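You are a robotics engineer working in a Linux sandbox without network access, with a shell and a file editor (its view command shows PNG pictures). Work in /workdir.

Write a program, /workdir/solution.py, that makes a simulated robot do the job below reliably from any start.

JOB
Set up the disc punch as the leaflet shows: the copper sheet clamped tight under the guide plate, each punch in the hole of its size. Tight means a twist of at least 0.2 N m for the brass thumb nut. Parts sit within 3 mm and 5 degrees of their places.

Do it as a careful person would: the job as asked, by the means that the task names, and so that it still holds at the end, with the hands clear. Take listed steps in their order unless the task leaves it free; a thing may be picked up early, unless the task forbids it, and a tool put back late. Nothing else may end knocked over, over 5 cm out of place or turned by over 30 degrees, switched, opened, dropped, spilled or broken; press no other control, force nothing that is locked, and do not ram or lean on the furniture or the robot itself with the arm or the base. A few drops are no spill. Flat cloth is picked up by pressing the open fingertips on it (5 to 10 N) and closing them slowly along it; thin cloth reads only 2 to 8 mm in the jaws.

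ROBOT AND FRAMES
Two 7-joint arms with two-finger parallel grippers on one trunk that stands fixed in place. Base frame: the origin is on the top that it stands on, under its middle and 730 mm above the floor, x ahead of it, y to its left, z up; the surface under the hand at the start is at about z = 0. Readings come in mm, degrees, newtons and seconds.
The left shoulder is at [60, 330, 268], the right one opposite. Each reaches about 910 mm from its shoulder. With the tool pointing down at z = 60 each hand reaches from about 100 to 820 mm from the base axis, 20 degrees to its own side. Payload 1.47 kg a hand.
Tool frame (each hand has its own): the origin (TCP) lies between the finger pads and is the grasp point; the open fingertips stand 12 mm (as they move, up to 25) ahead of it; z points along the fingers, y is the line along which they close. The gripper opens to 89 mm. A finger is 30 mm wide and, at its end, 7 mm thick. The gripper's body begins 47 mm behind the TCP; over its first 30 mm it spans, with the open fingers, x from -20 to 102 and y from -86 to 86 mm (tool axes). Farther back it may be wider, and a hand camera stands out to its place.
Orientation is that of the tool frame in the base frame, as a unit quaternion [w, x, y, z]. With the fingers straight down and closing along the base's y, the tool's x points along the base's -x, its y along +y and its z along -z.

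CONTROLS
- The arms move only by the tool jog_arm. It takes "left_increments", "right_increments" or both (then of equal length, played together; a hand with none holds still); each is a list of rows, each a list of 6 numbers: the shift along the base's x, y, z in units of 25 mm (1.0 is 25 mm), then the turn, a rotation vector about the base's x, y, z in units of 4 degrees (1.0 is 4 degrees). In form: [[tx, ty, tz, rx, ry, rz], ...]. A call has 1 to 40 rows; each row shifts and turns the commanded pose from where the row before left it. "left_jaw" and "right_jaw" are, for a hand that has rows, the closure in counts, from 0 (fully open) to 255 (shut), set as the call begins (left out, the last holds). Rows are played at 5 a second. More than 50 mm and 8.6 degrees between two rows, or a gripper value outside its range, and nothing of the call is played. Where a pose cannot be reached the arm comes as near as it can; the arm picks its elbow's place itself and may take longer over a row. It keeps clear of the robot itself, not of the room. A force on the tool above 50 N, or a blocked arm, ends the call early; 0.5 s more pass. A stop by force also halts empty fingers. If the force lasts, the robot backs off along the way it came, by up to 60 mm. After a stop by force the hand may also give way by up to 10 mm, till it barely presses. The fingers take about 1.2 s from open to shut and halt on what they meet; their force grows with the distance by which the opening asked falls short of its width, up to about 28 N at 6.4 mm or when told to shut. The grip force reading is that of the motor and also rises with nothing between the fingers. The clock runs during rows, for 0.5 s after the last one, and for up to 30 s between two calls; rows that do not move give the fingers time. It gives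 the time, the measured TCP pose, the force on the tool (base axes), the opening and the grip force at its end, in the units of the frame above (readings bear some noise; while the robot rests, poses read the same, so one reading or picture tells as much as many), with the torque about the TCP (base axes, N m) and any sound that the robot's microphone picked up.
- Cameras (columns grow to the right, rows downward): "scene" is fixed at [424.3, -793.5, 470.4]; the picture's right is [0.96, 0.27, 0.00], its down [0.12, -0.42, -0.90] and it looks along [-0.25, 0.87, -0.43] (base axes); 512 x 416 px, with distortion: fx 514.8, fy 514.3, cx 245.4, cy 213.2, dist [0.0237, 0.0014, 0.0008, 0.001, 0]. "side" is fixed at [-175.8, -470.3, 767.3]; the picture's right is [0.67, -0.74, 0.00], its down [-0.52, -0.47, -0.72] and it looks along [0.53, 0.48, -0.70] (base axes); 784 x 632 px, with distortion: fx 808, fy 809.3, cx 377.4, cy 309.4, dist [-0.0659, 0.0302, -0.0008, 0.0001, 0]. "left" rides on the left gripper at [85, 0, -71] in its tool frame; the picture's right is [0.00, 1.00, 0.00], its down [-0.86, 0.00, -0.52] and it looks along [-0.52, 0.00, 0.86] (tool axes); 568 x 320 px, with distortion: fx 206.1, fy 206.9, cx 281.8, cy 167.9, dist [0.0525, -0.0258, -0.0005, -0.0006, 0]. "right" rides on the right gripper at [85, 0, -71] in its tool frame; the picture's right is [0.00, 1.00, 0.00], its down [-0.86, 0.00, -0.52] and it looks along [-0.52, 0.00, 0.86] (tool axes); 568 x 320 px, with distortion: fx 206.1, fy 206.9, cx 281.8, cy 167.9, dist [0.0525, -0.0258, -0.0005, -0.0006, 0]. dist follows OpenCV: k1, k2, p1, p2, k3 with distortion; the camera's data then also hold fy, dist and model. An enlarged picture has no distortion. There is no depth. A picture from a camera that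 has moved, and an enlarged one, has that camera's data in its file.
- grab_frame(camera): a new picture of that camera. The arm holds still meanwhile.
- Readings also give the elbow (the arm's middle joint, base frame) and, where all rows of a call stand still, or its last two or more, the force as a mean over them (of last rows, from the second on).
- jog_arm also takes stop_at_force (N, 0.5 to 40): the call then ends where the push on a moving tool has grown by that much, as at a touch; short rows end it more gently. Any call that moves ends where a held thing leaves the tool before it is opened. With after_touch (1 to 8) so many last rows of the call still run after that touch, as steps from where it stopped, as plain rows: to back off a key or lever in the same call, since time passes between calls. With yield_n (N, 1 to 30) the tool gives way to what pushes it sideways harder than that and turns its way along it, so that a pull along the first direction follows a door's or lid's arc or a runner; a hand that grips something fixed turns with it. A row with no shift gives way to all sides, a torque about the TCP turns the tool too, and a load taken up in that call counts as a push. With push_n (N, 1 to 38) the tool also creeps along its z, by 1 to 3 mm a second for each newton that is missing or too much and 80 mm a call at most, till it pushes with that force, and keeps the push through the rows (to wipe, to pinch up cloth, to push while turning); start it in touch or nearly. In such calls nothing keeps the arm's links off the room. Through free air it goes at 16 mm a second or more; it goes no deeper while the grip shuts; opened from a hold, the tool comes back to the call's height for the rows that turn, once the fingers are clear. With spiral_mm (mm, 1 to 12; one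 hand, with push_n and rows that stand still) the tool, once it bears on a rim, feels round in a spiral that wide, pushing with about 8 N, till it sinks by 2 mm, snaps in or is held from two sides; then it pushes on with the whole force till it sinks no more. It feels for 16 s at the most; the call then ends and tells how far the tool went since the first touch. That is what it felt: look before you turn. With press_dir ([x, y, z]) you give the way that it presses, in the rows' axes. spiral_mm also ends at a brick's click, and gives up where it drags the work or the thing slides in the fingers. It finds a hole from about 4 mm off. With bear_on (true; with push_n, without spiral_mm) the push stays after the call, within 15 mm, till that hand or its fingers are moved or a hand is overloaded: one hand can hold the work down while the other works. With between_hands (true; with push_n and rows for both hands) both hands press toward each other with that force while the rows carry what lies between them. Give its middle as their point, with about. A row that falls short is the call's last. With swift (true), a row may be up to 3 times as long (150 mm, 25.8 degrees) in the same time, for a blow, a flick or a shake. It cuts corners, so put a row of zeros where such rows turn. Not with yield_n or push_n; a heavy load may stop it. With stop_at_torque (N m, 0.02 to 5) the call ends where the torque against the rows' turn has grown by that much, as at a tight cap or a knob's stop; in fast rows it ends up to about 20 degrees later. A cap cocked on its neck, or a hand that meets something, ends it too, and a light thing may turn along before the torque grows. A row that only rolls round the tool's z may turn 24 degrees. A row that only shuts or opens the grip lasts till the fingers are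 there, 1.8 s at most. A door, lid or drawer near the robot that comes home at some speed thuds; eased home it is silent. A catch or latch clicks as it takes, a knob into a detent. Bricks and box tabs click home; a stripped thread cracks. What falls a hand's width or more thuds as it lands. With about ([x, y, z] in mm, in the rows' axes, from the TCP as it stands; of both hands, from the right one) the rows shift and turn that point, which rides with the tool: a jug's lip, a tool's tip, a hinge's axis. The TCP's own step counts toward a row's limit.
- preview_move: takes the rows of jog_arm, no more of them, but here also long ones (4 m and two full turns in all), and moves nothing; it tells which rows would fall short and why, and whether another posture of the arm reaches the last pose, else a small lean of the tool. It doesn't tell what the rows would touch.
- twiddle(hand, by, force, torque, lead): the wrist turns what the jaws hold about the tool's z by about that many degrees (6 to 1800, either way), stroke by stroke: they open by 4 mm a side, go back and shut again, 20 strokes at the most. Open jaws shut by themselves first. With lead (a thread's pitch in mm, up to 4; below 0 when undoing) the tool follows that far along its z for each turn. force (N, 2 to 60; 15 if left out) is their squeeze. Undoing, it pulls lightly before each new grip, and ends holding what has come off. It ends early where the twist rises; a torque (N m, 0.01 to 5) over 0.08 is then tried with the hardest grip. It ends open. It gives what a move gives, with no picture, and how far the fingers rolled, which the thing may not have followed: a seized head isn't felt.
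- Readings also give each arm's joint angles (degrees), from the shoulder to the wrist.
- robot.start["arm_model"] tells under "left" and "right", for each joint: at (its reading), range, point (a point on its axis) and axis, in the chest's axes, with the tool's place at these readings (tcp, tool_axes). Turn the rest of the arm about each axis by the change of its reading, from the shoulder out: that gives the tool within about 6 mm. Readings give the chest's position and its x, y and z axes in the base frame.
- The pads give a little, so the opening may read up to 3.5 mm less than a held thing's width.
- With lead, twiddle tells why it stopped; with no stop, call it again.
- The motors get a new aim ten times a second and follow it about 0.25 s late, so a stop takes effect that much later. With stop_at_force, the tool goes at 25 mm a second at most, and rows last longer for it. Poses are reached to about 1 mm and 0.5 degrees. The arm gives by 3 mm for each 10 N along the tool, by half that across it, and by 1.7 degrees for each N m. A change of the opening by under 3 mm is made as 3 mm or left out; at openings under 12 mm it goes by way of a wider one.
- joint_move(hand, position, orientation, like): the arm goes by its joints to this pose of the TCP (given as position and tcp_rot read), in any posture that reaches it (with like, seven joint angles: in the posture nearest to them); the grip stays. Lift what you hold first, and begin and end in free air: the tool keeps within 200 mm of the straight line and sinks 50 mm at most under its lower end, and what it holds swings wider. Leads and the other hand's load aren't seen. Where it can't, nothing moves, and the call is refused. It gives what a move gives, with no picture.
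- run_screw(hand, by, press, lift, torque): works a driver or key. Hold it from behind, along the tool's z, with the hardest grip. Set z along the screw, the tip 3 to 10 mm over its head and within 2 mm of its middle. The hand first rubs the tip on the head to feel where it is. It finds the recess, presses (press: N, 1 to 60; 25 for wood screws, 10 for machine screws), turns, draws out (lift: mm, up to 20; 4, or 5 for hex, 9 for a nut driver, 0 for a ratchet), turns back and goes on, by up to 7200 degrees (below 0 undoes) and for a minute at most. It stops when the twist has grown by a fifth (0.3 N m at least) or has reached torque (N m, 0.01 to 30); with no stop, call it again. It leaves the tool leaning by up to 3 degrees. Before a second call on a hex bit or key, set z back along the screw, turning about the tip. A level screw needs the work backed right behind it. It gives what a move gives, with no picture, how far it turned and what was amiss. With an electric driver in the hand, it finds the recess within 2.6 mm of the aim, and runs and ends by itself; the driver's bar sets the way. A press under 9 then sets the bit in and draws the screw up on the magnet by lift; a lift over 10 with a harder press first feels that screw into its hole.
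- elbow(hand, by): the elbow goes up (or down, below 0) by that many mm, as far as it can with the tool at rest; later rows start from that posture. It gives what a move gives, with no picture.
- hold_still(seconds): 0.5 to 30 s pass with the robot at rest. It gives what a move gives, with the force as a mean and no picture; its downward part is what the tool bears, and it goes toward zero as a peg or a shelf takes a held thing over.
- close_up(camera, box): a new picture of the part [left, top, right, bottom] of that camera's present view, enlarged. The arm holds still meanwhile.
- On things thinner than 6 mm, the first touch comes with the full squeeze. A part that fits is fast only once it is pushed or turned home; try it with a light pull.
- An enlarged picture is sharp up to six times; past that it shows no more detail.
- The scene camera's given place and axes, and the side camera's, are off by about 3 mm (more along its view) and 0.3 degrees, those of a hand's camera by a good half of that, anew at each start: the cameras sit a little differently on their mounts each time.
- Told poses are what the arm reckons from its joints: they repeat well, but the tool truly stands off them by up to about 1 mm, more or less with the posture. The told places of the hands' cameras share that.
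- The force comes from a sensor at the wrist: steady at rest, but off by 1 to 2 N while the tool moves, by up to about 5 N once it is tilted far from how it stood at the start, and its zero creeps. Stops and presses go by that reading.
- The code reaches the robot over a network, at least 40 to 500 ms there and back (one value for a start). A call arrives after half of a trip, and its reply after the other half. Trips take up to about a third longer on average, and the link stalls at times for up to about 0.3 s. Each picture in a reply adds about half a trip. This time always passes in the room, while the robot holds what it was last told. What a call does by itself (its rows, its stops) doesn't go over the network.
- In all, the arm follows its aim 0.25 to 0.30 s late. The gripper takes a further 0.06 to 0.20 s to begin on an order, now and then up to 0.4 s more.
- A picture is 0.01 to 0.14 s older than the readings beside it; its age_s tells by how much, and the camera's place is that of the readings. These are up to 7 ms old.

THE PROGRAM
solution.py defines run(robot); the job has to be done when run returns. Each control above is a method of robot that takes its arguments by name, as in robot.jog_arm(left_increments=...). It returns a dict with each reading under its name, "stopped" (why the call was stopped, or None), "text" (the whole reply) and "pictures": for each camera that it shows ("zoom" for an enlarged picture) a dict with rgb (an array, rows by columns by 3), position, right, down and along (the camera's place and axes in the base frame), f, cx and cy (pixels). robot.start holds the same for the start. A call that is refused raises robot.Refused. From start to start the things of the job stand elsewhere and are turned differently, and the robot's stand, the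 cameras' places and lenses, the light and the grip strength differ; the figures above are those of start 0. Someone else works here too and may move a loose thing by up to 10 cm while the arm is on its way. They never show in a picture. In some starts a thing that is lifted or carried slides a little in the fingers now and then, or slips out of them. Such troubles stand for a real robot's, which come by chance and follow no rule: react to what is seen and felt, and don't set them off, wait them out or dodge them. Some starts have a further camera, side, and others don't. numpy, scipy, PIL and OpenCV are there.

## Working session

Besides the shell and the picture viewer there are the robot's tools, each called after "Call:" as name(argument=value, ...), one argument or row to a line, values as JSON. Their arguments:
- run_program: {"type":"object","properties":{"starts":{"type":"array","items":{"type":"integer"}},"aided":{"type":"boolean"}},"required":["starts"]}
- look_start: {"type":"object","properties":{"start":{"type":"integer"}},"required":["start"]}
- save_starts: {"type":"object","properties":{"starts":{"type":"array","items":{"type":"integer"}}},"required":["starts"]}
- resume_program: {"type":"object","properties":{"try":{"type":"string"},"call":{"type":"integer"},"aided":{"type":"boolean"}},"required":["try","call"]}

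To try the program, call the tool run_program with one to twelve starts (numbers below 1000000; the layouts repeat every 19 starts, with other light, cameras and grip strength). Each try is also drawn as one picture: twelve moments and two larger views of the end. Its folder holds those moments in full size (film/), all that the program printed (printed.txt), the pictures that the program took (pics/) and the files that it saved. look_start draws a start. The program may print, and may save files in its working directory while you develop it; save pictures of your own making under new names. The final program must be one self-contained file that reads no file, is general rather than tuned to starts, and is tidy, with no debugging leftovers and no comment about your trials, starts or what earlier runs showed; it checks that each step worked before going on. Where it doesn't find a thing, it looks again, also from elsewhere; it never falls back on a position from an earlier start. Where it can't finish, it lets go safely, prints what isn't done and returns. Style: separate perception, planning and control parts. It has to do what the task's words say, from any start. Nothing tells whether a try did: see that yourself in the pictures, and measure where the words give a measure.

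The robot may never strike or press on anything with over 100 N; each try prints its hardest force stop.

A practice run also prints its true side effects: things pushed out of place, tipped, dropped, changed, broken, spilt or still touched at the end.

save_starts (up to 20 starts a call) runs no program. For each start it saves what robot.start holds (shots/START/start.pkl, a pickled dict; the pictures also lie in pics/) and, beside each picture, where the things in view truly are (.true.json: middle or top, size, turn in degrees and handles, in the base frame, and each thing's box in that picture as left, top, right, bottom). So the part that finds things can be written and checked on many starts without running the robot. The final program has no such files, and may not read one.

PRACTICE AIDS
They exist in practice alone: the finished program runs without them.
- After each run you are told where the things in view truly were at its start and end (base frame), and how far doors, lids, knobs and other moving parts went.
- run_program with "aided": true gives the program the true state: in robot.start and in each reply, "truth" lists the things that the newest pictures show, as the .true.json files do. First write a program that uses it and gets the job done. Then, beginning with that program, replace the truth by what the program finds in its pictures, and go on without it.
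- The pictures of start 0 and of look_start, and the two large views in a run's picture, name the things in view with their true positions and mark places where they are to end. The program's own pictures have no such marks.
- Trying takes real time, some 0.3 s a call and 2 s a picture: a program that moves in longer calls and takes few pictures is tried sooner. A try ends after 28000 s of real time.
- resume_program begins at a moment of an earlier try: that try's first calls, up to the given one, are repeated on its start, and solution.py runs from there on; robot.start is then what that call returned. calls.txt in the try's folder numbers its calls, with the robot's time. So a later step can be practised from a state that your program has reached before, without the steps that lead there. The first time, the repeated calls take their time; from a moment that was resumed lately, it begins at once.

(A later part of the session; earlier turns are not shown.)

```bash
cd /workdir && ls && wc -l src/*.py && cat dev/build.sh dev/tr.sh
```

```text
__pycache__
dev
pics
runs
shots
solution.py
src
start0
v
   98 src/00_head.py
  192 src/10_kit.py
  300 src/20_see.py
  148 src/30_find.py
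  373 src/40_plan.py
  148 src/50_arm.py
  405 src/60_job.py
 1664 total
cd /workdir; cat src/*.py "$@" > solution.py; python -m py_compile solution.py && wc -l solution.py
#!/bin/sh
# tr.sh run pattern : condensed trace
grep -E "$2" /workdir/runs/$1/trace.txt | sed 's/ ttilt0//; s/  */ /g; s/out of reach, approached as far as the arm can//; s/the arm would meet/meets/; s/\[ /[/g; s/ yaw0.0 tilt0.0//' | cut -c1-${3:-170}
```

```bash
cd /workdir && cat src/00_head.py src/10_kit.py src/20_see.py
```

```text
"""Sets up the disc punch: sheet, guide plate, two thumb nuts, seven punches.

Lengths are in mm and angles in degrees. A pose is a 4 x 4 matrix in the base frame.
"""
import copy
import itertools
from collections import Counter
from dataclasses import dataclass, field
from functools import cache, cached_property

import cv2
import numpy as np
from scipy import ndimage
from scipy.spatial.transform import Rotation

# ======================================================================================
# Geometry
# ======================================================================================

UP = np.array([0.0, 0.0, 1.0])
ONES = np.ones(3, np.float32)


def pose(at=(0, 0, 0), turn=(0, 0, 0)):
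    """The pose at a point, turned by a rotation vector."""
    result = np.eye(4)
    result[:3, :3] = Rotation.from_rotvec(np.array(turn, float), degrees=True).as_matrix()
    result[:3, 3] = at
    return result


def level(at, yaw=0.0):
    return pose(at, (0, 0, yaw))


def shifted(frame, shift):
    result = frame.copy()
    result[:3, 3] += shift
    return result


def apply(frame, points):
    return np.asarray(points) @ frame[:3, :3].T + frame[:3, 3]


def inverse(frame):
    return np.linalg.inv(frame)


def origin(frame):
    return frame[:3, 3]


def turn_of(frame):
    return Rotation.from_matrix(frame[:3, :3]).as_rotvec(degrees=True)


def bearing(vector):
    return float(np.degrees(np.arctan2(vector[1], vector[0])))


def yaw_of(frame):
    return bearing(frame[:, 0])


def tilt_of(frame):
    return float(np.degrees(np.arccos(np.clip(frame[2, 2], -1, 1))))


def direction(degrees):
    return np.array([np.cos(np.radians(degrees)), np.sin(np.radians(degrees)), 0.0])


def wrapped(degrees):
    return (degrees + 180) % 360 - 180


def length(vectors):
    return np.linalg.norm(vectors, axis=-1)


def unit(vectors):
    return vectors / (length(vectors)[..., None] + 1e-9)


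def tool_pose(at, heading, pitch=0.0, roll=0.0):
    """Fingers down, with the hand camera looking along the heading; pitch raises the camera."""
    return level(at, heading) @ pose(turn=(0, 180, 0)) @ pose(turn=(roll, pitch, 0))


def tool_angles(frame):
    """Heading, pitch and roll of a tool pose."""
    quaternion = Rotation.from_matrix(frame[:3, :3] * [-1, 1, -1]).as_quat()
    heading = wrapped(2 * np.degrees(np.arctan2(quaternion[2], quaternion[3])))
    roll, pitch, _ = turn_of(inverse(tool_pose((0, 0, 0), heading)) @ frame)
    return heading, pitch, roll


# ======================================================================================
# The kit. A shape's frame lies in the middle of its top face, with z up.
#
# An outline is an array with one row for each edge point: the point, the edge's direction,
# and 1 where the side to the left of that direction is known to be the darker one.
# ======================================================================================


def line(start, end, dark=0, count=24):
    start, end = np.array(start, float), np.array(end, float)
    points = start + np.outer(np.linspace(0.06, 0.94, count), end - start)
    return np.c_[points, np.tile(unit(end - start), (count, 1)), np.full(count, dark)]


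def arc(centre, radius, start=0.0, end=2 * np.pi, dark=0, count=24):
    angles = start + (end - start) * (np.arange(count) + 0.5) / count
    spokes = np.c_[np.cos(angles), np.sin(angles), np.zeros(count)]
    along = np.cross(UP, spokes) * np.sign(end - start)
    return np.c_[centre + radius * spokes, along, np.full(count, dark)]


def beside_disc(rows, eye, z, radius):
    """Those rows that a level disc about the axis doesn't hide from the eye."""
    sight = eye - rows[:, :3]
    share = (z - rows[:, 2]) / (sight[:, 2] + 1e-9)
    crossing = rows[:, :2] + share[:, None] * sight[:, :2]
    return rows[(share < 0) | (share > 1) | (length(crossing) > radius)]


class Cylinder:
    """The edges of an upright cylinder as an eye sees them."""

    def __init__(self, eye, radius):
        self.radius = radius
        middle = np.arctan2(eye[1], eye[0])
        half = np.arccos(min(0.999, radius / max(length(eye[:2]), 1e-6)))
        self.left, self.right = middle - half, middle + half

    def near_rim(self, z, **style):
        return arc(z * UP, self.radius, self.left, self.right, **style)

    def far_rim(self, z, **style):
        return arc(z * UP, self.radius, self.right, self.left + 2 * np.pi, **style)

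    def sides(self, low, high, **style):
        left, right = (self.radius * direction(np.degrees(a)) for a in (self.left, self.right))
        return np.vstack([line(right + low * UP, right + high * UP, **style),
                          line(left + high * UP, left + low * UP, **style)])


@dataclass(frozen=True)
class Slab:
    name: str
    length: float
    width: float
    height: float
    holes: tuple = ()

    def outline(self, eye):
        corners = np.array([[1, -1, 0], [1, 1, 0], [-1, 1, 0], [-1, -1, 0]])
        corners = corners * [self.length / 2, self.width / 2, 0]
        sides = [line(corners[i - 1], corners[i]) for i in range(4)]
        return np.vstack(sides + [arc((x, y, 0), r, dark=1) for x, y, r in self.holes])


@dataclass(frozen=True)
class Punch:
    width: int
    height = 60.0
    cap = 14.0
    bevel = 1.5

    @property
    def name(self):
        return f"{self.width} mm punch"

    def outline(self, eye):
        body = Cylinder(eye, self.width / 2)
        steep = abs(eye[2]) > length(eye[:2]) + body.radius
        end, z = (body, -self.bevel) if steep else (Cylinder(eye, body.radius - self.bevel), 0)
        if eye[2] > 0:
            crown = end.far_rim(z, dark=1)
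        else:
            crown = arc(z * UP, end.radius, end.right, end.left, dark=1)
        foot = body.near_rim if eye[2] > -self.height else body.far_rim
        return np.vstack([crown, body.near_rim(-self.cap, dark=1),
                          body.sides(-self.cap, -self.bevel, dark=1, count=6),
                          body.sides(-self.height, -self.cap, count=14),
                          foot(-self.height, count=16)])


@dataclass(frozen=True)
class Nut:
    name = "thumb nut"
    width = 26.0
    height = 17.0
    head = 10.0
    face = 24.2
    hub = 16.0
    bore = 8.4

    def outline(self, eye):
        head, face, hub = (Cylinder(eye, width / 2) for width in (self.width, self.face, self.hub))
        sides = head.sides(1 - self.head, -1, count=3 if abs(eye[2]) > length(eye[:2]) else 8)
        neck = np.vstack([hub.sides(-self.height, -self.head, count=6),
                          hub.near_rim(-self.height, count=14)])
        if eye[2] < -self.height - 0.2 * length(eye[:2]):
            shoulder = arc(-self.head * UP, face.radius, count=30)
            for z in np.linspace(-self.height, -self.head - 1, 4):
                shoulder = beside_disc(shoulder, eye, z, hub.radius)
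            return np.vstack([sides, neck, shoulder, face.near_rim(0, count=16),
                              hub.far_rim(-self.height, count=10),
                              arc(-self.height * UP, self.bore / 2, 2 * np.pi, 0, dark=1, count=16)])
        neck = beside_disc(neck, eye, -self.head, head.radius)
        if eye[2] < 0.2 * length(eye[:2]):
            return np.vstack([sides, neck, face.near_rim(0), face.near_rim(-self.head, count=16)])
        return np.vstack([sides, neck, arc(0 * UP, face.radius, count=40),
                          arc(0 * UP, self.bore / 2, dark=1), head.near_rim(1 - self.head, count=12)])


# Along the plate, x runs to the right of someone who faces the red stripe, and y away from them.
HOLES = {25: (36.0, 11.5), 22: (-3.0, 11.5), 19: (-38.0, 11.5),
         16: (40.5, -16.0), 14: (12.0, -16.0), 12: (-15.0, -16.0), 10: (-40.5, -16.0)}
STUDS = ((-66.0, 0.0), (66.0, 0.0))
STUD_WIDTH, STUD_HEIGHT, THREAD_LEAD = 8.0, 28.0, 1.25

DIE = Slab("die", 156, 56, 26, tuple((*at, size / 2 + 0.2) for size, at in HOLES.items()))
DIE_BASE = Slab("die base", 196, 74, 7)
SHEET = Slab("copper sheet", 118, 58, 1)
PLATE = Slab("guide plate", 156, 56, 11,
             tuple((*at, size / 2 + 1) for size, at in HOLES.items())
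             + tuple((*at, 5.05) for at in STUDS))
NUT = Nut()
PUNCHES = {size: Punch(size) for size in HOLES}
REST = Slab("plate rest", 84, 174, 7)
REST_BAR = Slab("bar of the rest", 12, 44, 16)
STAND = Slab("punch stand", 152, 96, 20)
LEAFLET_WIDTH, LEAFLET_HEIGHT, LEAFLET_DEPTH = 420.0, 265.0, 193.0


@dataclass
class Solid:
    """A box or a cylinder, given by the pose of its middle and its half sizes."""

    pose: np.ndarray
    half: tuple
    round: bool = False

    def distance(self, points):
        local = np.abs((points - origin(self.pose)) @ self.pose[:3, :3])
        if self.round:
            local[..., 0], local[..., 1] = length(local[..., :2]), 0
        excess = local - self.half
        return length(np.maximum(excess, 0)) + np.minimum(excess.max(axis=-1), 0)


@dataclass(eq=False)
class Part:
    shape: object
    pose: np.ndarray
    quality: float = 0.0

    @property
    def top(self):
        return origin(self.pose)

    @property
    def middle(self):
        return apply(self.pose, -self.shape.height / 2 * UP)

    @property
    def solid(self):
        shape, slab = self.shape, isinstance(self.shape, Slab)
        size = np.array([shape.length if slab else shape.width, shape.width, shape.height])
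        return Solid(shifted(self.pose, self.middle - self.top), size / 2, round=not slab)

    @property
    def bottom(self):
        """The height of the lowest point."""
        solid, rise = self.solid, np.abs(self.pose[2, :3])
        if solid.round:
            rise = np.array([length(rise[:2]), 0, rise[2]])
        return self.middle[2] - rise @ solid.half


def symmetries(shape):
    """The turns about its axis that leave a shape as it is."""
    if shape is PLATE:
        return (0,)
    return (0, 180) if shape is SHEET else range(0, 360, 15)


# ======================================================================================
# Perception
# ======================================================================================


class HandCamera:
    """A camera on a gripper. Its mount is corrected once it has been calibrated."""

    FOCAL, CENTRE, SIZE = np.array([206.1, 206.9]), np.array([281.8, 167.9]), np.array([568, 320])
    NOMINAL = pose((85.25, 0, -71), (0, -31.14, 0)) @ level((0, 0, 0), 90)

    def __init__(self):
        self.mount = self.NOMINAL

    def box_around(self, tool, point, radius):
        """The part of the camera's frame that shows a ball about the point."""
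        local = apply(inverse(tool @ self.mount), point)
        half = self.FOCAL[1] * radius * length(local) / local[2] ** 2
        half = np.clip(half / self.SIZE[1], 1 / 12, 1 / 2) * self.SIZE
        middle = np.clip(self.CENTRE + self.FOCAL * local[:2] / local[2], half, self.SIZE - half)
        return [int(edge) for edge in (*(middle - half), *(middle + half))]


class View:
    """An enlarged picture, and where the tool stood when it was taken."""

    def __init__(self, picture, camera, tool):
        self.rgb = cv2.GaussianBlur(picture["rgb"].astype(np.float32), (0, 0), 0.8)
        self.focal, self.centre = picture["f"], np.array([picture["cx"], picture["cy"]])
        self.camera, self.tool = camera, tool

    @property
    def pose(self):
        return self.tool @ self.camera.mount

    def from_tool(self):
        """The same view with the tool's frame in place of the base frame."""
        view = copy.copy(self)
        view.tool = np.eye(4)
        return view

    def pixels(self, local):
        return self.centre + self.focal * local[..., :2] / np.maximum(local[..., 2:], 1.0)

    def project(self, points):
        return self.pixels(apply(inverse(self.pose), points))

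    def inside(self, pixels):
        return ((pixels >= 1) & (pixels <= np.array(self.rgb.shape[1::-1]) - 2)).all(axis=-1)

    def shows(self, point):
        return self.inside(self.project(point))

    def scale(self, point):
        """Pixels for each mm at the point."""
        return self.focal / max(apply(inverse(self.pose), point)[2], 20.0)

    def colours(self, pixels):
        return cv2.remap(self.rgb, pixels.astype(np.float32), None, cv2.INTER_LINEAR,
                         borderMode=cv2.BORDER_REPLICATE)

    def trace(self, outline, frame):
        """The rows of an outline that fall in the picture, their pixels and their normals."""
        to_camera = inverse(self.pose) @ frame
        rows = outline(origin(inverse(to_camera)))
        rows = rows[self.inside(self.pixels(apply(to_camera, rows[:, :3])))]
        pixels = self.pixels(apply(to_camera, rows[:, :3]))
        along = unit(self.pixels(apply(to_camera, rows[:, :3] + 0.1 * rows[:, 3:6])) - pixels)
        return rows, pixels, along[:, ::-1] * [-1, 1]

    @cached_property
    def relative(self):
        """Colours as shares of the picture's middle colour, which takes out light and cast."""
        return (self.rgb + 2) / np.median(self.rgb[::4, ::4] + 2, axis=(0, 1))

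    @cached_property
    def black(self):
        tone = 1.75 * self.relative[..., 0] - 0.75 * self.relative[..., 2]
        stroke = 2 * int(self.focal / 250) + 3
        brush = cv2.getStructuringElement(cv2.MORPH_ELLIPSE, (stroke, stroke))
        return ramp(cv2.morphologyEx(tone, cv2.MORPH_OPEN, brush), 0.8, 0.35)

    @cached_property
    def brass(self):
        glare = 0.5 * ramp(self.rgb[..., 1], 180, 220)
        return np.maximum(ramp(self.relative[..., 2] / self.relative[..., 1], 0.72, 0.56), glare)

    @cached_property
    def copper(self):
        glare = 0.5 * ramp(self.rgb[..., 0], 215, 245)
        return np.maximum(ramp(self.relative[..., 0] / self.relative[..., 1], 1.18, 1.36), glare)

    @cached_property
    def pale(self):
        return np.log(self.relative[..., 2])


def ramp(values, zero, one):
    return np.clip((values - zero) / (one - zero), 0, 1).astype(np.float32)


class Chart:
    """A grid over the table, onto which views are drawn as if all stood at one height."""

    def __init__(self, low, high, step):
        self.low, self.step = np.array(low[:2], float), step
        self.size = tuple(int(n) for n in (np.array(high[:2]) - self.low) / step + 1)

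    @classmethod
    def around(cls, point, radius, step):
        return cls(point[:2] - radius, point[:2] + radius, step)

    def point(self, column, row, z):
        return np.r_[self.low + self.step * np.array([column, row]), z]

    def draw(self, view, image, z):
        to_camera = inverse(view.pose) @ pose(self.point(0, 0, z))
        lens = np.array([[view.focal, 0, view.centre[0]], [0, view.focal, view.centre[1]], UP])
        warp = lens @ (to_camera[:3, [0, 1, 3]] * [self.step, self.step, 1])
        return cv2.warpPerspective(image, warp, self.size, borderValue=np.nan,
                                   flags=cv2.INTER_LINEAR | cv2.WARP_INVERSE_MAP)

    def merge(self, views, feature, z, doubt=0.0):
        """The views' mean of a feature, less doubt times their spread; 0 where under two see it."""
        layers = np.array([self.draw(view, getattr(view, feature), z) for view in views])
        count = np.isfinite(layers).sum(axis=0)
        layers = np.nan_to_num(layers, copy=False)
        mean = layers.sum(axis=0) / np.maximum(count, 1)
        spread = np.sqrt(np.maximum((layers ** 2).sum(axis=0) / np.maximum(count, 1) - mean ** 2, 0))
        return np.where(count >= 2, mean - doubt * spread, 0).astype(np.float32)


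def find_spots(views, feature, chart, heights, least):
    """Small lumps of a colour on which the views agree: (strength, point), strongest first."""
    def blurred(layer, sigma):
        return cv2.GaussianBlur(layer, (0, 0), sigma / chart.step)

    layers = (np.maximum(chart.merge(views, feature, z, doubt=0.8), 0) for z in heights)
    volume = np.array([blurred(layer, 4.5) - blurred(layer, 18) for layer in layers])
    volume = ndimage.gaussian_filter1d(volume, 0.7, axis=0, mode="nearest")
    window = 2 * int(9 / chart.step) + 1
    peaks = (volume == ndimage.maximum_filter(volume, (9, window, window))) & (volume > least)
    spots = [(volume[k, row, column], chart.point(column, row, heights[k]))
             for k, row, column in np.argwhere(peaks)]
    return sorted(spots, key=lambda spot: -spot[0])


def stencil(slab, margin, step):
    """The slab from above, as 1 on 0."""
    x, y = np.meshgrid(*(step * np.arange(-n, n + 1) for n in
                         (int((side / 2 + margin) / step) for side in (slab.length, slab.width))))
    depth = np.minimum(slab.length / 2 - abs(x), slab.width / 2 - abs(y))
    for hole_x, hole_y, radius in slab.holes:
        depth = np.minimum(depth, np.hypot(x - hole_x, y - hole_y) - radius)
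    return ramp(depth, -step, step)


def find_pattern(chart, layer, pattern, z, yaws, count):
    """The poses at which a pattern is most like a chart's layer: (likeness, pose), best first."""
    side = int(np.hypot(*chart.size))
    found = []
    for yaw in yaws:
        turn = cv2.getRotationMatrix2D(np.array(chart.size) / 2, float(yaw), 1)
        turn[:, 2] += (side - np.array(chart.size)) / 2
        turned = cv2.warpAffine(layer, turn, (side, side))
        turned[::2, ::2] += 0.2  # keeps featureless areas from scoring
        likeness = cv2.matchTemplate(turned, pattern, cv2.TM_CCOEFF_NORMED)
        for _ in range(count):
            _, best, _, corner = cv2.minMaxLoc(likeness)
            middle = np.r_[corner + (np.array(pattern.shape[::-1]) - 1) / 2, 1]
            found.append((best, level(chart.point(*cv2.invertAffineTransform(turn) @ middle, z), yaw)))
            cv2.circle(likeness, corner, int(50 / chart.step), -1, -1)
    kept = []
    for best, frame in sorted(found, key=lambda match: -match[0]):
        if all(length(origin(frame) - origin(other)) > 50 for _, other in kept):
            kept.append((best, frame))
    return kept[:count]


@dataclass
class Edges:
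    """Where a view shows edges near the points of an outline."""

    view: View
    points: np.ndarray
    normals: np.ndarray
    pixels: np.ndarray
    weights: np.ndarray

    @classmethod
    def find(cls, view, outline, frame, reach):
        """Searches up to reach mm to both sides of the outline."""
        rows, pixels, normals = view.trace(outline, frame)
        points, dark = rows[:, :3], rows[:, 6:] > 0
        if not len(rows):
            return cls(view, points, normals, pixels, np.zeros(0))
        span = max(3, round(reach * view.scale(origin(frame))))
        offsets = np.arange(-span - 2, span + 3)
        colours = view.colours(pixels[:, None] + normals[:, None] * offsets[:, None])
        change = colours[:, 2:] - colours[:, :-2]
        strength = length(change) / (colours.mean(axis=(1, 2)) + 30)[:, None]
        strength[dark & (change.sum(axis=2) < 0)] *= 0.1
        before, here, after = strength[:, :-2], strength[:, 1:-1], strength[:, 2:]
        offsets = offsets[2:-2]
        merit = np.sqrt(here) * np.exp(-0.7 * (offsets / span) ** 2) * (here >= before) * (here > after)
        best = np.arange(len(rows)), merit.argmax(axis=1)
        bend = np.minimum(before[best] - 2 * here[best] + after[best], -1e-6)
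        shift = offsets[best[1]] + np.clip((before[best] - after[best]) / (2 * bend), -0.5, 0.5)
        weights = ramp(here[best], 0.03, 0.13) * (merit[best] > 0)
        return cls(view, points, normals, pixels + normals * shift[:, None], weights)

    def misses(self, frame, mount_error=np.eye(4)):
        """How far, in pixels, the edges lie from the outline at this pose."""
        local = apply(inverse(self.view.pose @ mount_error) @ frame, self.points)
        return ((self.view.pixels(local) - self.pixels) * self.normals).sum(axis=1)


def freedom(xy=5.0, z=0.0, tilt=0.0, yaw=0.0, mount=0.0):
    """How far a fit may be expected to change a pose (six numbers) and the camera's mount (six)."""
    return np.array([xy, xy, z, tilt, tilt, yaw] + [mount] * 3 + [mount / 10] * 3)


def fit(views, outline, frame, free, reaches=(3, 2, 1, 0.6)):
    """Lays an outline on the edges that the views show. Gives its pose and the mount's error."""
    def decode(x):
        change = np.zeros(12)
        change[free > 0] = x * free[free > 0]
        moved = pose(origin(frame) + change[:3], change[3:6]) @ shifted(frame, -origin(frame))
        return moved, pose(change[6:9], change[9:])

    def misses(x):
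        state = decode(x)
        return np.concatenate([each.misses(*state) for each in edges])

    x = np.zeros(np.count_nonzero(free))
    for reach in reaches if views else ():
        moved, error = decode(x)
        edges = [Edges.find(view, outline, view.pose @ inverse(view.pose @ error) @ moved, reach)
                 for view in views]
        trust = np.concatenate([each.weights for each in edges])
        tolerance = max(0.7, 0.4 * reach * np.mean([view.scale(origin(moved)) for view in views]))
        start = misses(x)
        slopes = np.array([misses(x + 1e-3 * axis) - start for axis in np.eye(len(x))]).T / 1e-3
        step = np.zeros_like(x)
        for width in tolerance * np.array([2, 1, 1]):
            weighted = slopes.T * trust / (width ** 2 + (start + slopes @ step) ** 2)
            step = -np.linalg.solve(weighted @ slopes + 4 * np.eye(len(x)), weighted @ start + 4 * x)
        x = x + step
    return decode(x)


def agreement(views, outline, frame):
    """The share of an outline that lies on edges in the views, each of which may be a little off."""
    found = total = 0.0
    for view in views:
        edges, scale = Edges.find(view, outline, frame, 1.0), view.scale(origin(frame))
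        misses = edges.misses(frame) + scale * lattice((0.6, 0.6), 0.2) @ edges.normals.T
        found += (np.exp(-(misses / max(1.1, 0.35 * scale)) ** 2) @ edges.weights).max()
        total += len(edges.weights)
    return found / max(total, 40)


def fitted(views, shape, frame, free, reaches=(3, 2, 1, 0.6)):
    frame, _ = fit(views, shape.outline, frame, free, reaches)
    return Part(shape, frame, agreement(views, shape.outline, frame))


@cache
def lattice(radii, step):
    """Shifts on a grid that reaches so far along each axis."""
    axes = (step * np.arange(-round(radius / step), round(radius / step) + 1) for radius in radii)
    return np.array(list(itertools.product(*axes)))


def searched(views, shape, frame, shifts, step):
    """The shape at that one of the shifts, a step apart, at which its outline has the most contrast."""
    scores, count = np.zeros(len(shifts)), 0
    for view in views:
        rows, pixels, normals = view.trace(shape.outline, frame)
        if not len(rows):
            continue
        moves = view.project(origin(frame) + shifts) - view.project(origin(frame))
        across = normals * max(1.0, 0.8 * step * view.scale(origin(frame)))
        outer, inner = (view.colours(moves[:, None] + (pixels + side * across)) for side in (1, -1))
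        change = outer - inner
        contrast = np.where(rows[:, 6] > 0, change @ ONES, np.abs(change) @ ONES)
        contrast /= (outer + inner) @ ONES + 120
        scores += np.clip(contrast, 0, np.where(rows[:, 6] > 0, 0.2, 0.1)).sum(axis=1)
        count += len(rows)
    return Part(shape, shifted(frame, shifts[scores.argmax()]), scores.max() / max(count, 60))


def ranked(parts):
    return sorted(parts, key=lambda part: -part.quality)


def best_of(parts):
    return ranked(parts)[0]
```

```bash
cd /workdir && cat src/30_find.py src/50_arm.py
```

```text
TABLE = Chart((-20, -520), (640, 340), 2.5)
WIDE_REACH = (6, 4, 3, 2, 1, 0.6)
SURE = 0.52  # the share of its outline that must show for a part to count as found


def find_die(views):
    """The die has the guide plate's holes, but a dark base shows at both of its ends."""
    matches = find_pattern(TABLE, TABLE.merge(views, "pale", DIE.height),
                           stencil(DIE, 0, TABLE.step), DIE.height, range(0, 360, 5), 2)

    def base_shows(frame):
        ends = apply(frame, [(-90, 0, 0), (90, 0, 0)])
        return np.mean([Chart.around(end, 6, 2).merge(views, "black", DIE_BASE.height).mean()
                        for end in ends])

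    frames = [frame for likeness, frame in matches if likeness > 0.65 and base_shows(frame) > 0.25]
    if not frames:
        return None
    return fitted(views, DIE, max(frames, key=base_shows), freedom(yaw=3), WIDE_REACH)


def find_leaflet(views, die):
    """The pose of the middle of the leaflet's foot, which stands behind the die."""
    expected = apply(die.pose, (0, 110, 0))
    chart = Chart.around(expected, np.array([90, 340]), 2.0)
    card = stencil(Slab("leaflet", LEAFLET_WIDTH, 40, 0), 20, chart.step)[:16]
    yaws = yaw_of(die.pose) + np.arange(-12, 12.1, 1.0)
    likeness, frame = find_pattern(chart, chart.merge(views, "pale", 0), card, 0, yaws, 1)[0]
    return frame @ pose((0, 5, 0)) if likeness > 0.4 else None


def slab_guesses(views, shape, heights):
    """Rough poses at which the sheet or the guide plate may lie, likeliest first."""
    feature, margin, turn = ("copper", 10, 180) if shape is SHEET else ("pale", 0, 360)
    pattern = stencil(shape, margin, TABLE.step)
    guesses = [Part(shape, frame, likeness) for z in heights for likeness, frame in
               find_pattern(TABLE, TABLE.merge(views, feature, z), pattern, z, range(0, turn, 5), 2)]
    return ranked(guess for guess in guesses if guess.quality > 0.5)


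def lump(shape):
    """The colour that marks a round part, and how far under its top the middle of that lies."""
    return ("brass", 4.0) if shape is NUT else ("black", Punch.cap / 2)


def kin(shape):
    return PUNCHES.values() if isinstance(shape, Punch) else (shape,)


def round_guesses(views, shape, heights, chart=TABLE):
    colour, depth = lump(shape)
    return [Part(shape, level(spot + depth * UP), strength)
            for strength, spot in find_spots(views, colour, chart, heights, 0.17)]


def identify_upright(views, guess, radii=(9, 9, 0)):
    """The upright part, of the guess's kind but of any size, that fits best near the guess."""
    views = [view for view in views if view.shows(guess.top)]
    rough = ranked(searched(views, shape, guess.pose, lattice(radii, 1.5), 1.5) for shape in kin(guess.shape))
    return best_of(fitted(views, part.shape, part.pose, freedom(z=3)) for part in rough[:3])


def attitudes(tilts):
    """Turns that tip an upright part by these angles, to all sides."""
    for tilt in tilts:
        count = max(1, round(20 * np.sin(np.radians(tilt))))
        yield from (pose(turn=tilt * direction(360 * k / count)) for k in range(count))


def identify_fallen(views, guess):
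    """The round part, in any attitude, that fits best near the guess."""
    chart = Chart.around(guess.top, 42, 1.5)
    spots = round_guesses(views, guess.shape, np.arange(2, guess.top[2] + 30, 3.0), chart)
    spot = min(spots or [guess], key=lambda near: length(near.top - guess.top) / 100 - near.quality)
    depth = lump(guess.shape)[1] * UP
    tilts = (0, 25, 50, 70, 90, 115, 150, 180) if guess.shape is NUT else (0, 18, 36, 54, 72, 90, 108)
    rough = ranked(searched(views, guess.shape, pose(spot.top - depth) @ turn @ pose(depth), lattice((4, 4, 6), 2), 2)
                   for turn in attitudes(tilts))
    free = freedom(z=4, tilt=12, yaw=12)
    best = best_of(fitted(views, part.shape, part.pose, free, (3, 3, 2, 1.5, 1, 0.6)) for part in rough[:14])
    return best_of(fitted(views, shape, best.pose, free) for shape in kin(guess.shape))


def identify_slab(views, guess):
    free = freedom(z=8, tilt=8, yaw=5)
    flat = fitted(views, guess.shape, guess.pose, free, WIDE_REACH)
    if flat.quality > 0.75:
        return flat
    rough = ranked(searched(views, guess.shape, guess.pose @ turn, lattice((9, 9, 12), 3), 3)
                   for turn in attitudes((0, 12, 24, 36)))
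    return best_of([flat] + [fitted(views, part.shape, part.pose, free, WIDE_REACH) for part in rough[:8]])


def identify(views, guess):
    """The part that close views show at a guess, or None."""
    if isinstance(guess.shape, Slab):
        part = identify_slab(views, guess)
    else:
        part = identify_upright(views, Part(guess.shape, level(guess.top)), (6, 6, 3))
        if part.quality < SURE + 0.1 or abs(part.bottom - 2.5) > 5:
            part = best_of([part, identify_fallen(views, guess)])
    if tilt_of(part.pose) < (2 if isinstance(part.shape, Slab) else 7):
        upright = level(part.top, yaw_of(part.pose))
        part = fitted(views, part.shape, upright, freedom(z=2, yaw=1), (1.5, 1, 0.6))
    if part.bottom < 2:
        part.pose = shifted(part.pose, -part.bottom * UP)
    return part if part.quality > SURE - 0.08 else None


def follow_up(view, part):
    """The part as one close view shows it, if it is still about where it was."""
    start = searched([view], part.shape, part.pose, lattice((4, 4, 0), 1.0), 1.0).pose
    return fitted([view], part.shape, start, freedom(xy=2, z=0.5, yaw=2), (1.5, 1, 0.6))


def work_seen(view, work, screens):
    """The pose of the die or the guide plate, from those of its edges that no screen hides."""
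    rows = work.shape.outline(None)
    rays = np.linspace(apply(work.pose, rows[:, :3]), origin(view.pose), 50)
    for solid in screens:
        free = solid.distance(rays).min(axis=0) > 1.5
        rows, rays = rows[free], rays[:, free]
    frame, _ = fit([view], lambda eye: rows, work.pose, freedom(xy=1, z=0.6, yaw=0.5), (2, 1.5, 1, 0.6))
    return frame if agreement([view], lambda eye: rows, frame) > SURE else work.pose


def grip_seen(view, shape, grip):
    """A held part's pose in the tool's frame. It can only have sunk and turned between the pads."""
    def outline(eye):
        rows = shape.outline(eye)
        between_pads = np.abs(rows[:, :3] @ grip[1, :3]) < shape.width / 2 - 0.8
        past_pads = ~between_pads & (length(apply(grip, rows[:, :3])[:, ::2]) > 28)
        return np.vstack([rows[between_pads], rows[past_pads][::2]])

    def fitted_from(start, free):
        frame, _ = fit(views, outline, start, np.pad(free, (0, 6)), (1.5, 1, 0.6))
        turned = length(turn_of(frame @ inverse(grip)))
        return Part(shape, frame, agreement(views, outline, frame) - min(turned, 10) / 150)

    views, down, pads = [view.from_tool()], -view.tool[2, :3], pose(20 * UP)
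    kept = fitted_from(grip, [0.7, 0.3, 0.6, 0, 0, 0])
    slides = np.outer(np.arange(-6, 26), down)[:, None] + lattice((1, 0, 0), 1.0)
    rough = (searched(views, shape, pads @ pose(turn=(0, turn, 0)) @ inverse(pads) @ grip,
                      slides.reshape(-1, 3), 1.0) for turn in range(-30, 31, 3))
    slid = best_of(fitted_from(part.pose, [0.7, 0.3, 2, 0, 3, 0]) for part in rough)
    return slid if slid.quality > kept.quality + 0.08 else kept


# ======================================================================================
# Control
# ======================================================================================


class Setback(Exception):
    """A step didn't work; a new look at the table and another go may mend it."""


class Unfinished(Exception):
    """The job can't be carried on."""


class Arm:
    """One arm with its gripper and camera."""

    def __init__(self, robot, hand):
        self.robot, self.hand = robot, hand
        self.camera = HandCamera()
        self.load, self.least_opening = None, 0.0
        self.park = arm_pose(hand, 300, 50 * SIDES[hand], 350)
        self.read(robot.start)

    def read(self, reply):
        """Takes in the readings of a reply and gives the reason for its stop, if any."""
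        w, x, y, z = reply[f"{self.hand}_tcp_rot"]
        turn = Rotation.from_quat([x, y, z, w]).as_rotvec(degrees=True)
        self.tool = pose(reply[f"{self.hand}_position"], turn)
        self.opening = reply[f"{self.hand}_gripper_width"]
        self.twist = SIDES[self.hand] * reply[f"{self.hand}_joint angles"][6]
        self.elbow = np.array(reply[f"{self.hand}_elbow"])
        stop = reply["stopped"] or ""
        if self.load and ("left the tool" in stop or self.opening < self.least_opening):
            name, self.load = self.load.shape.name, None
            raise Setback(f"the {name} left the fingers")
        return stop

    def rows(self, poses, step=np.inf, turn=np.inf):
        rows = []
        for start, end in zip([self.tool, *poses], poses):
            shift, spin = origin(end) - origin(start), turn_of(end @ inverse(start))
            count = int(max(length(shift) / step, length(spin) / turn)) + 1
            rows += [(np.r_[shift / 25, spin / 4] / count).tolist()] * count
        return rows

    def jog(self, poses, step=30.0, rest=0, opening=None, **options):
        """Moves through poses, then rests for so many rows. Gives the reason for a stop, if any."""
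        if opening is not None:
            options[f"{self.hand}_jaw"] = int(np.clip(round(255 * (1 - opening / FULL_OPENING)), 0, 255))
        rows = self.rows(poses, step, 8.0) + [[0.0] * 6] * rest
        for first in range(0, len(rows), 40):
            options[f"{self.hand}_increments"] = rows[first:first + 40]
            stop = self.read(self.robot.jog_arm(**options))
            if stop:
                return stop
        return ""

    def move(self, poses, **options):
        """Moves through free air. Tells whether the last pose was reached."""
        stop = self.jog(poses, **options)
        if stop:
            raise Setback(f"the {self.hand} hand was stopped: {stop}")
        return length(origin(self.tool) - origin(poses[-1])) < 4

    def reaches(self, route, then=(), margin=0.0):
        """Whether a route can be gone, and the poses after it, also if these are nearer by a margin."""
        inward = margin * direction(bearing(SHOULDERS[self.hand] - origin(route[-1])))
        spare = [shifted(tool, inward) for tool in (*then[::-1], route[-1]) if margin]
        rows = self.rows([*route[::-4][::-1], *then, *spare])
        return "fall short" not in self.robot.preview_move(**{f"{self.hand}_increments": rows})["text"]

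    def settle(self, goal):
        """Creeps up on a pose as closely as the motors allow."""
        for _ in range(4):
            if not self.move([goal], step=8, rest=1):
                raise Setback(f"the {self.hand} hand fell short")
            if length((origin(self.tool) - origin(goal))[:2]) < 0.3:
                return

    def touch(self, goal, force, step=1.2):
        """Goes slowly to a pose, or as far as the first touch. Tells whether it touched."""
        return bool(self.jog([goal], step=step, stop_at_force=force))

    def rise(self, height, step=12.0):
        self.move([above(self.tool, min(height, 25)), above(self.tool, height)], step=step)

    def set_opening(self, opening):
        if abs(opening - self.opening) > 1.5:
            self.jog([], rest=2 + int(abs(opening - self.opening) / 14), opening=opening)

    def grip(self, load):
        """Closes the fingers: on the thin sheet only lightly, on all else with full force."""
        width = load.shape.width
        self.set_opening(width - 2.4 if load.shape is SHEET else 0)
        if not -1.7 < self.opening - width < 1.2:
            found = self.opening
            self.set_opening(max(found, width) + RELEASE_PLAY)
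            raise Setback(f"the fingers closed to {found:.1f} mm, which isn't the {load.shape.name}")
        self.load, self.least_opening = load, width - (2.0 if load.shape is SHEET else 4.0)

    def release(self):
        opening, self.load = self.load.shape.width + RELEASE_PLAY, None
        self.jog([], rest=4, opening=opening)

    def screw(self, **limit):
        """Turns the nut between the fingers clockwise. Gives the reason for a stop, if any."""
        return self.read(self.robot.twiddle(hand=self.hand, by=1800, lead=THREAD_LEAD, **limit))

    def unwind(self):
        """Brings the wrist to the middle of its range."""
        self.move([self.tool @ level((0, 0, 0), turn) for turn in np.linspace(0, self.twist, 4)[1:]])

    def stand_by(self):
        """From wherever it starts, draws in above the table and then swings to its parking pose."""
        start = arm_coordinates(self.hand, self.tool)
        start[3] += 360 * round((180 + self.twist - start[3]) / 360)
        end = arm_coordinates(self.hand, self.park)
        drawn_in = np.array([end[0], start[1], end[2], start[3], 0, 0])
        self.move(sweep(self.hand, start, drawn_in) + sweep(self.hand, drawn_in, end), opening=FULL_OPENING)
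        self.square_up()

    def square_up(self):
        """At the parking pose, takes the posture with the elbow straight up."""
        x, y, z, w = Rotation.from_matrix(self.park[:3, :3]).as_quat().tolist()
        self.read(self.robot.joint_move(hand=self.hand, position=origin(self.park).tolist(),
                                        orientation=[w, x, y, z], like=[-50, -30, 0, 125, 0, 85, 0]))

    def raise_elbow(self):
        sag = Posture(self.hand, self.tool).elbow[2] - self.elbow[2]
        if sag > 30:
            self.read(self.robot.elbow(hand=self.hand, by=float(sag)))

    def view(self, box):
        picture = self.robot.close_up(camera=self.hand, box=box)["pictures"]["zoom"]
        tool = self.tool.copy()
        axes = np.array([picture["right"], picture["down"], picture["along"]]).T
        tool[:3, :3] = axes @ HandCamera.NOMINAL[:3, :3].T
        return View(picture, self.camera, tool)

    def look(self, point, radius):
        return self.view(self.camera.box_around(self.tool, point, radius))

    def look_over_table(self):
        """From a lookout, the strip of the table that the fingers don't hide."""
        middle = HandCamera.CENTRE[0] + 0.6 * SIDES[self.hand] * (self.tool[0, 3] - 300)
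        return self.view([int(middle) - 178, 0, int(middle) + 178, 200])
```

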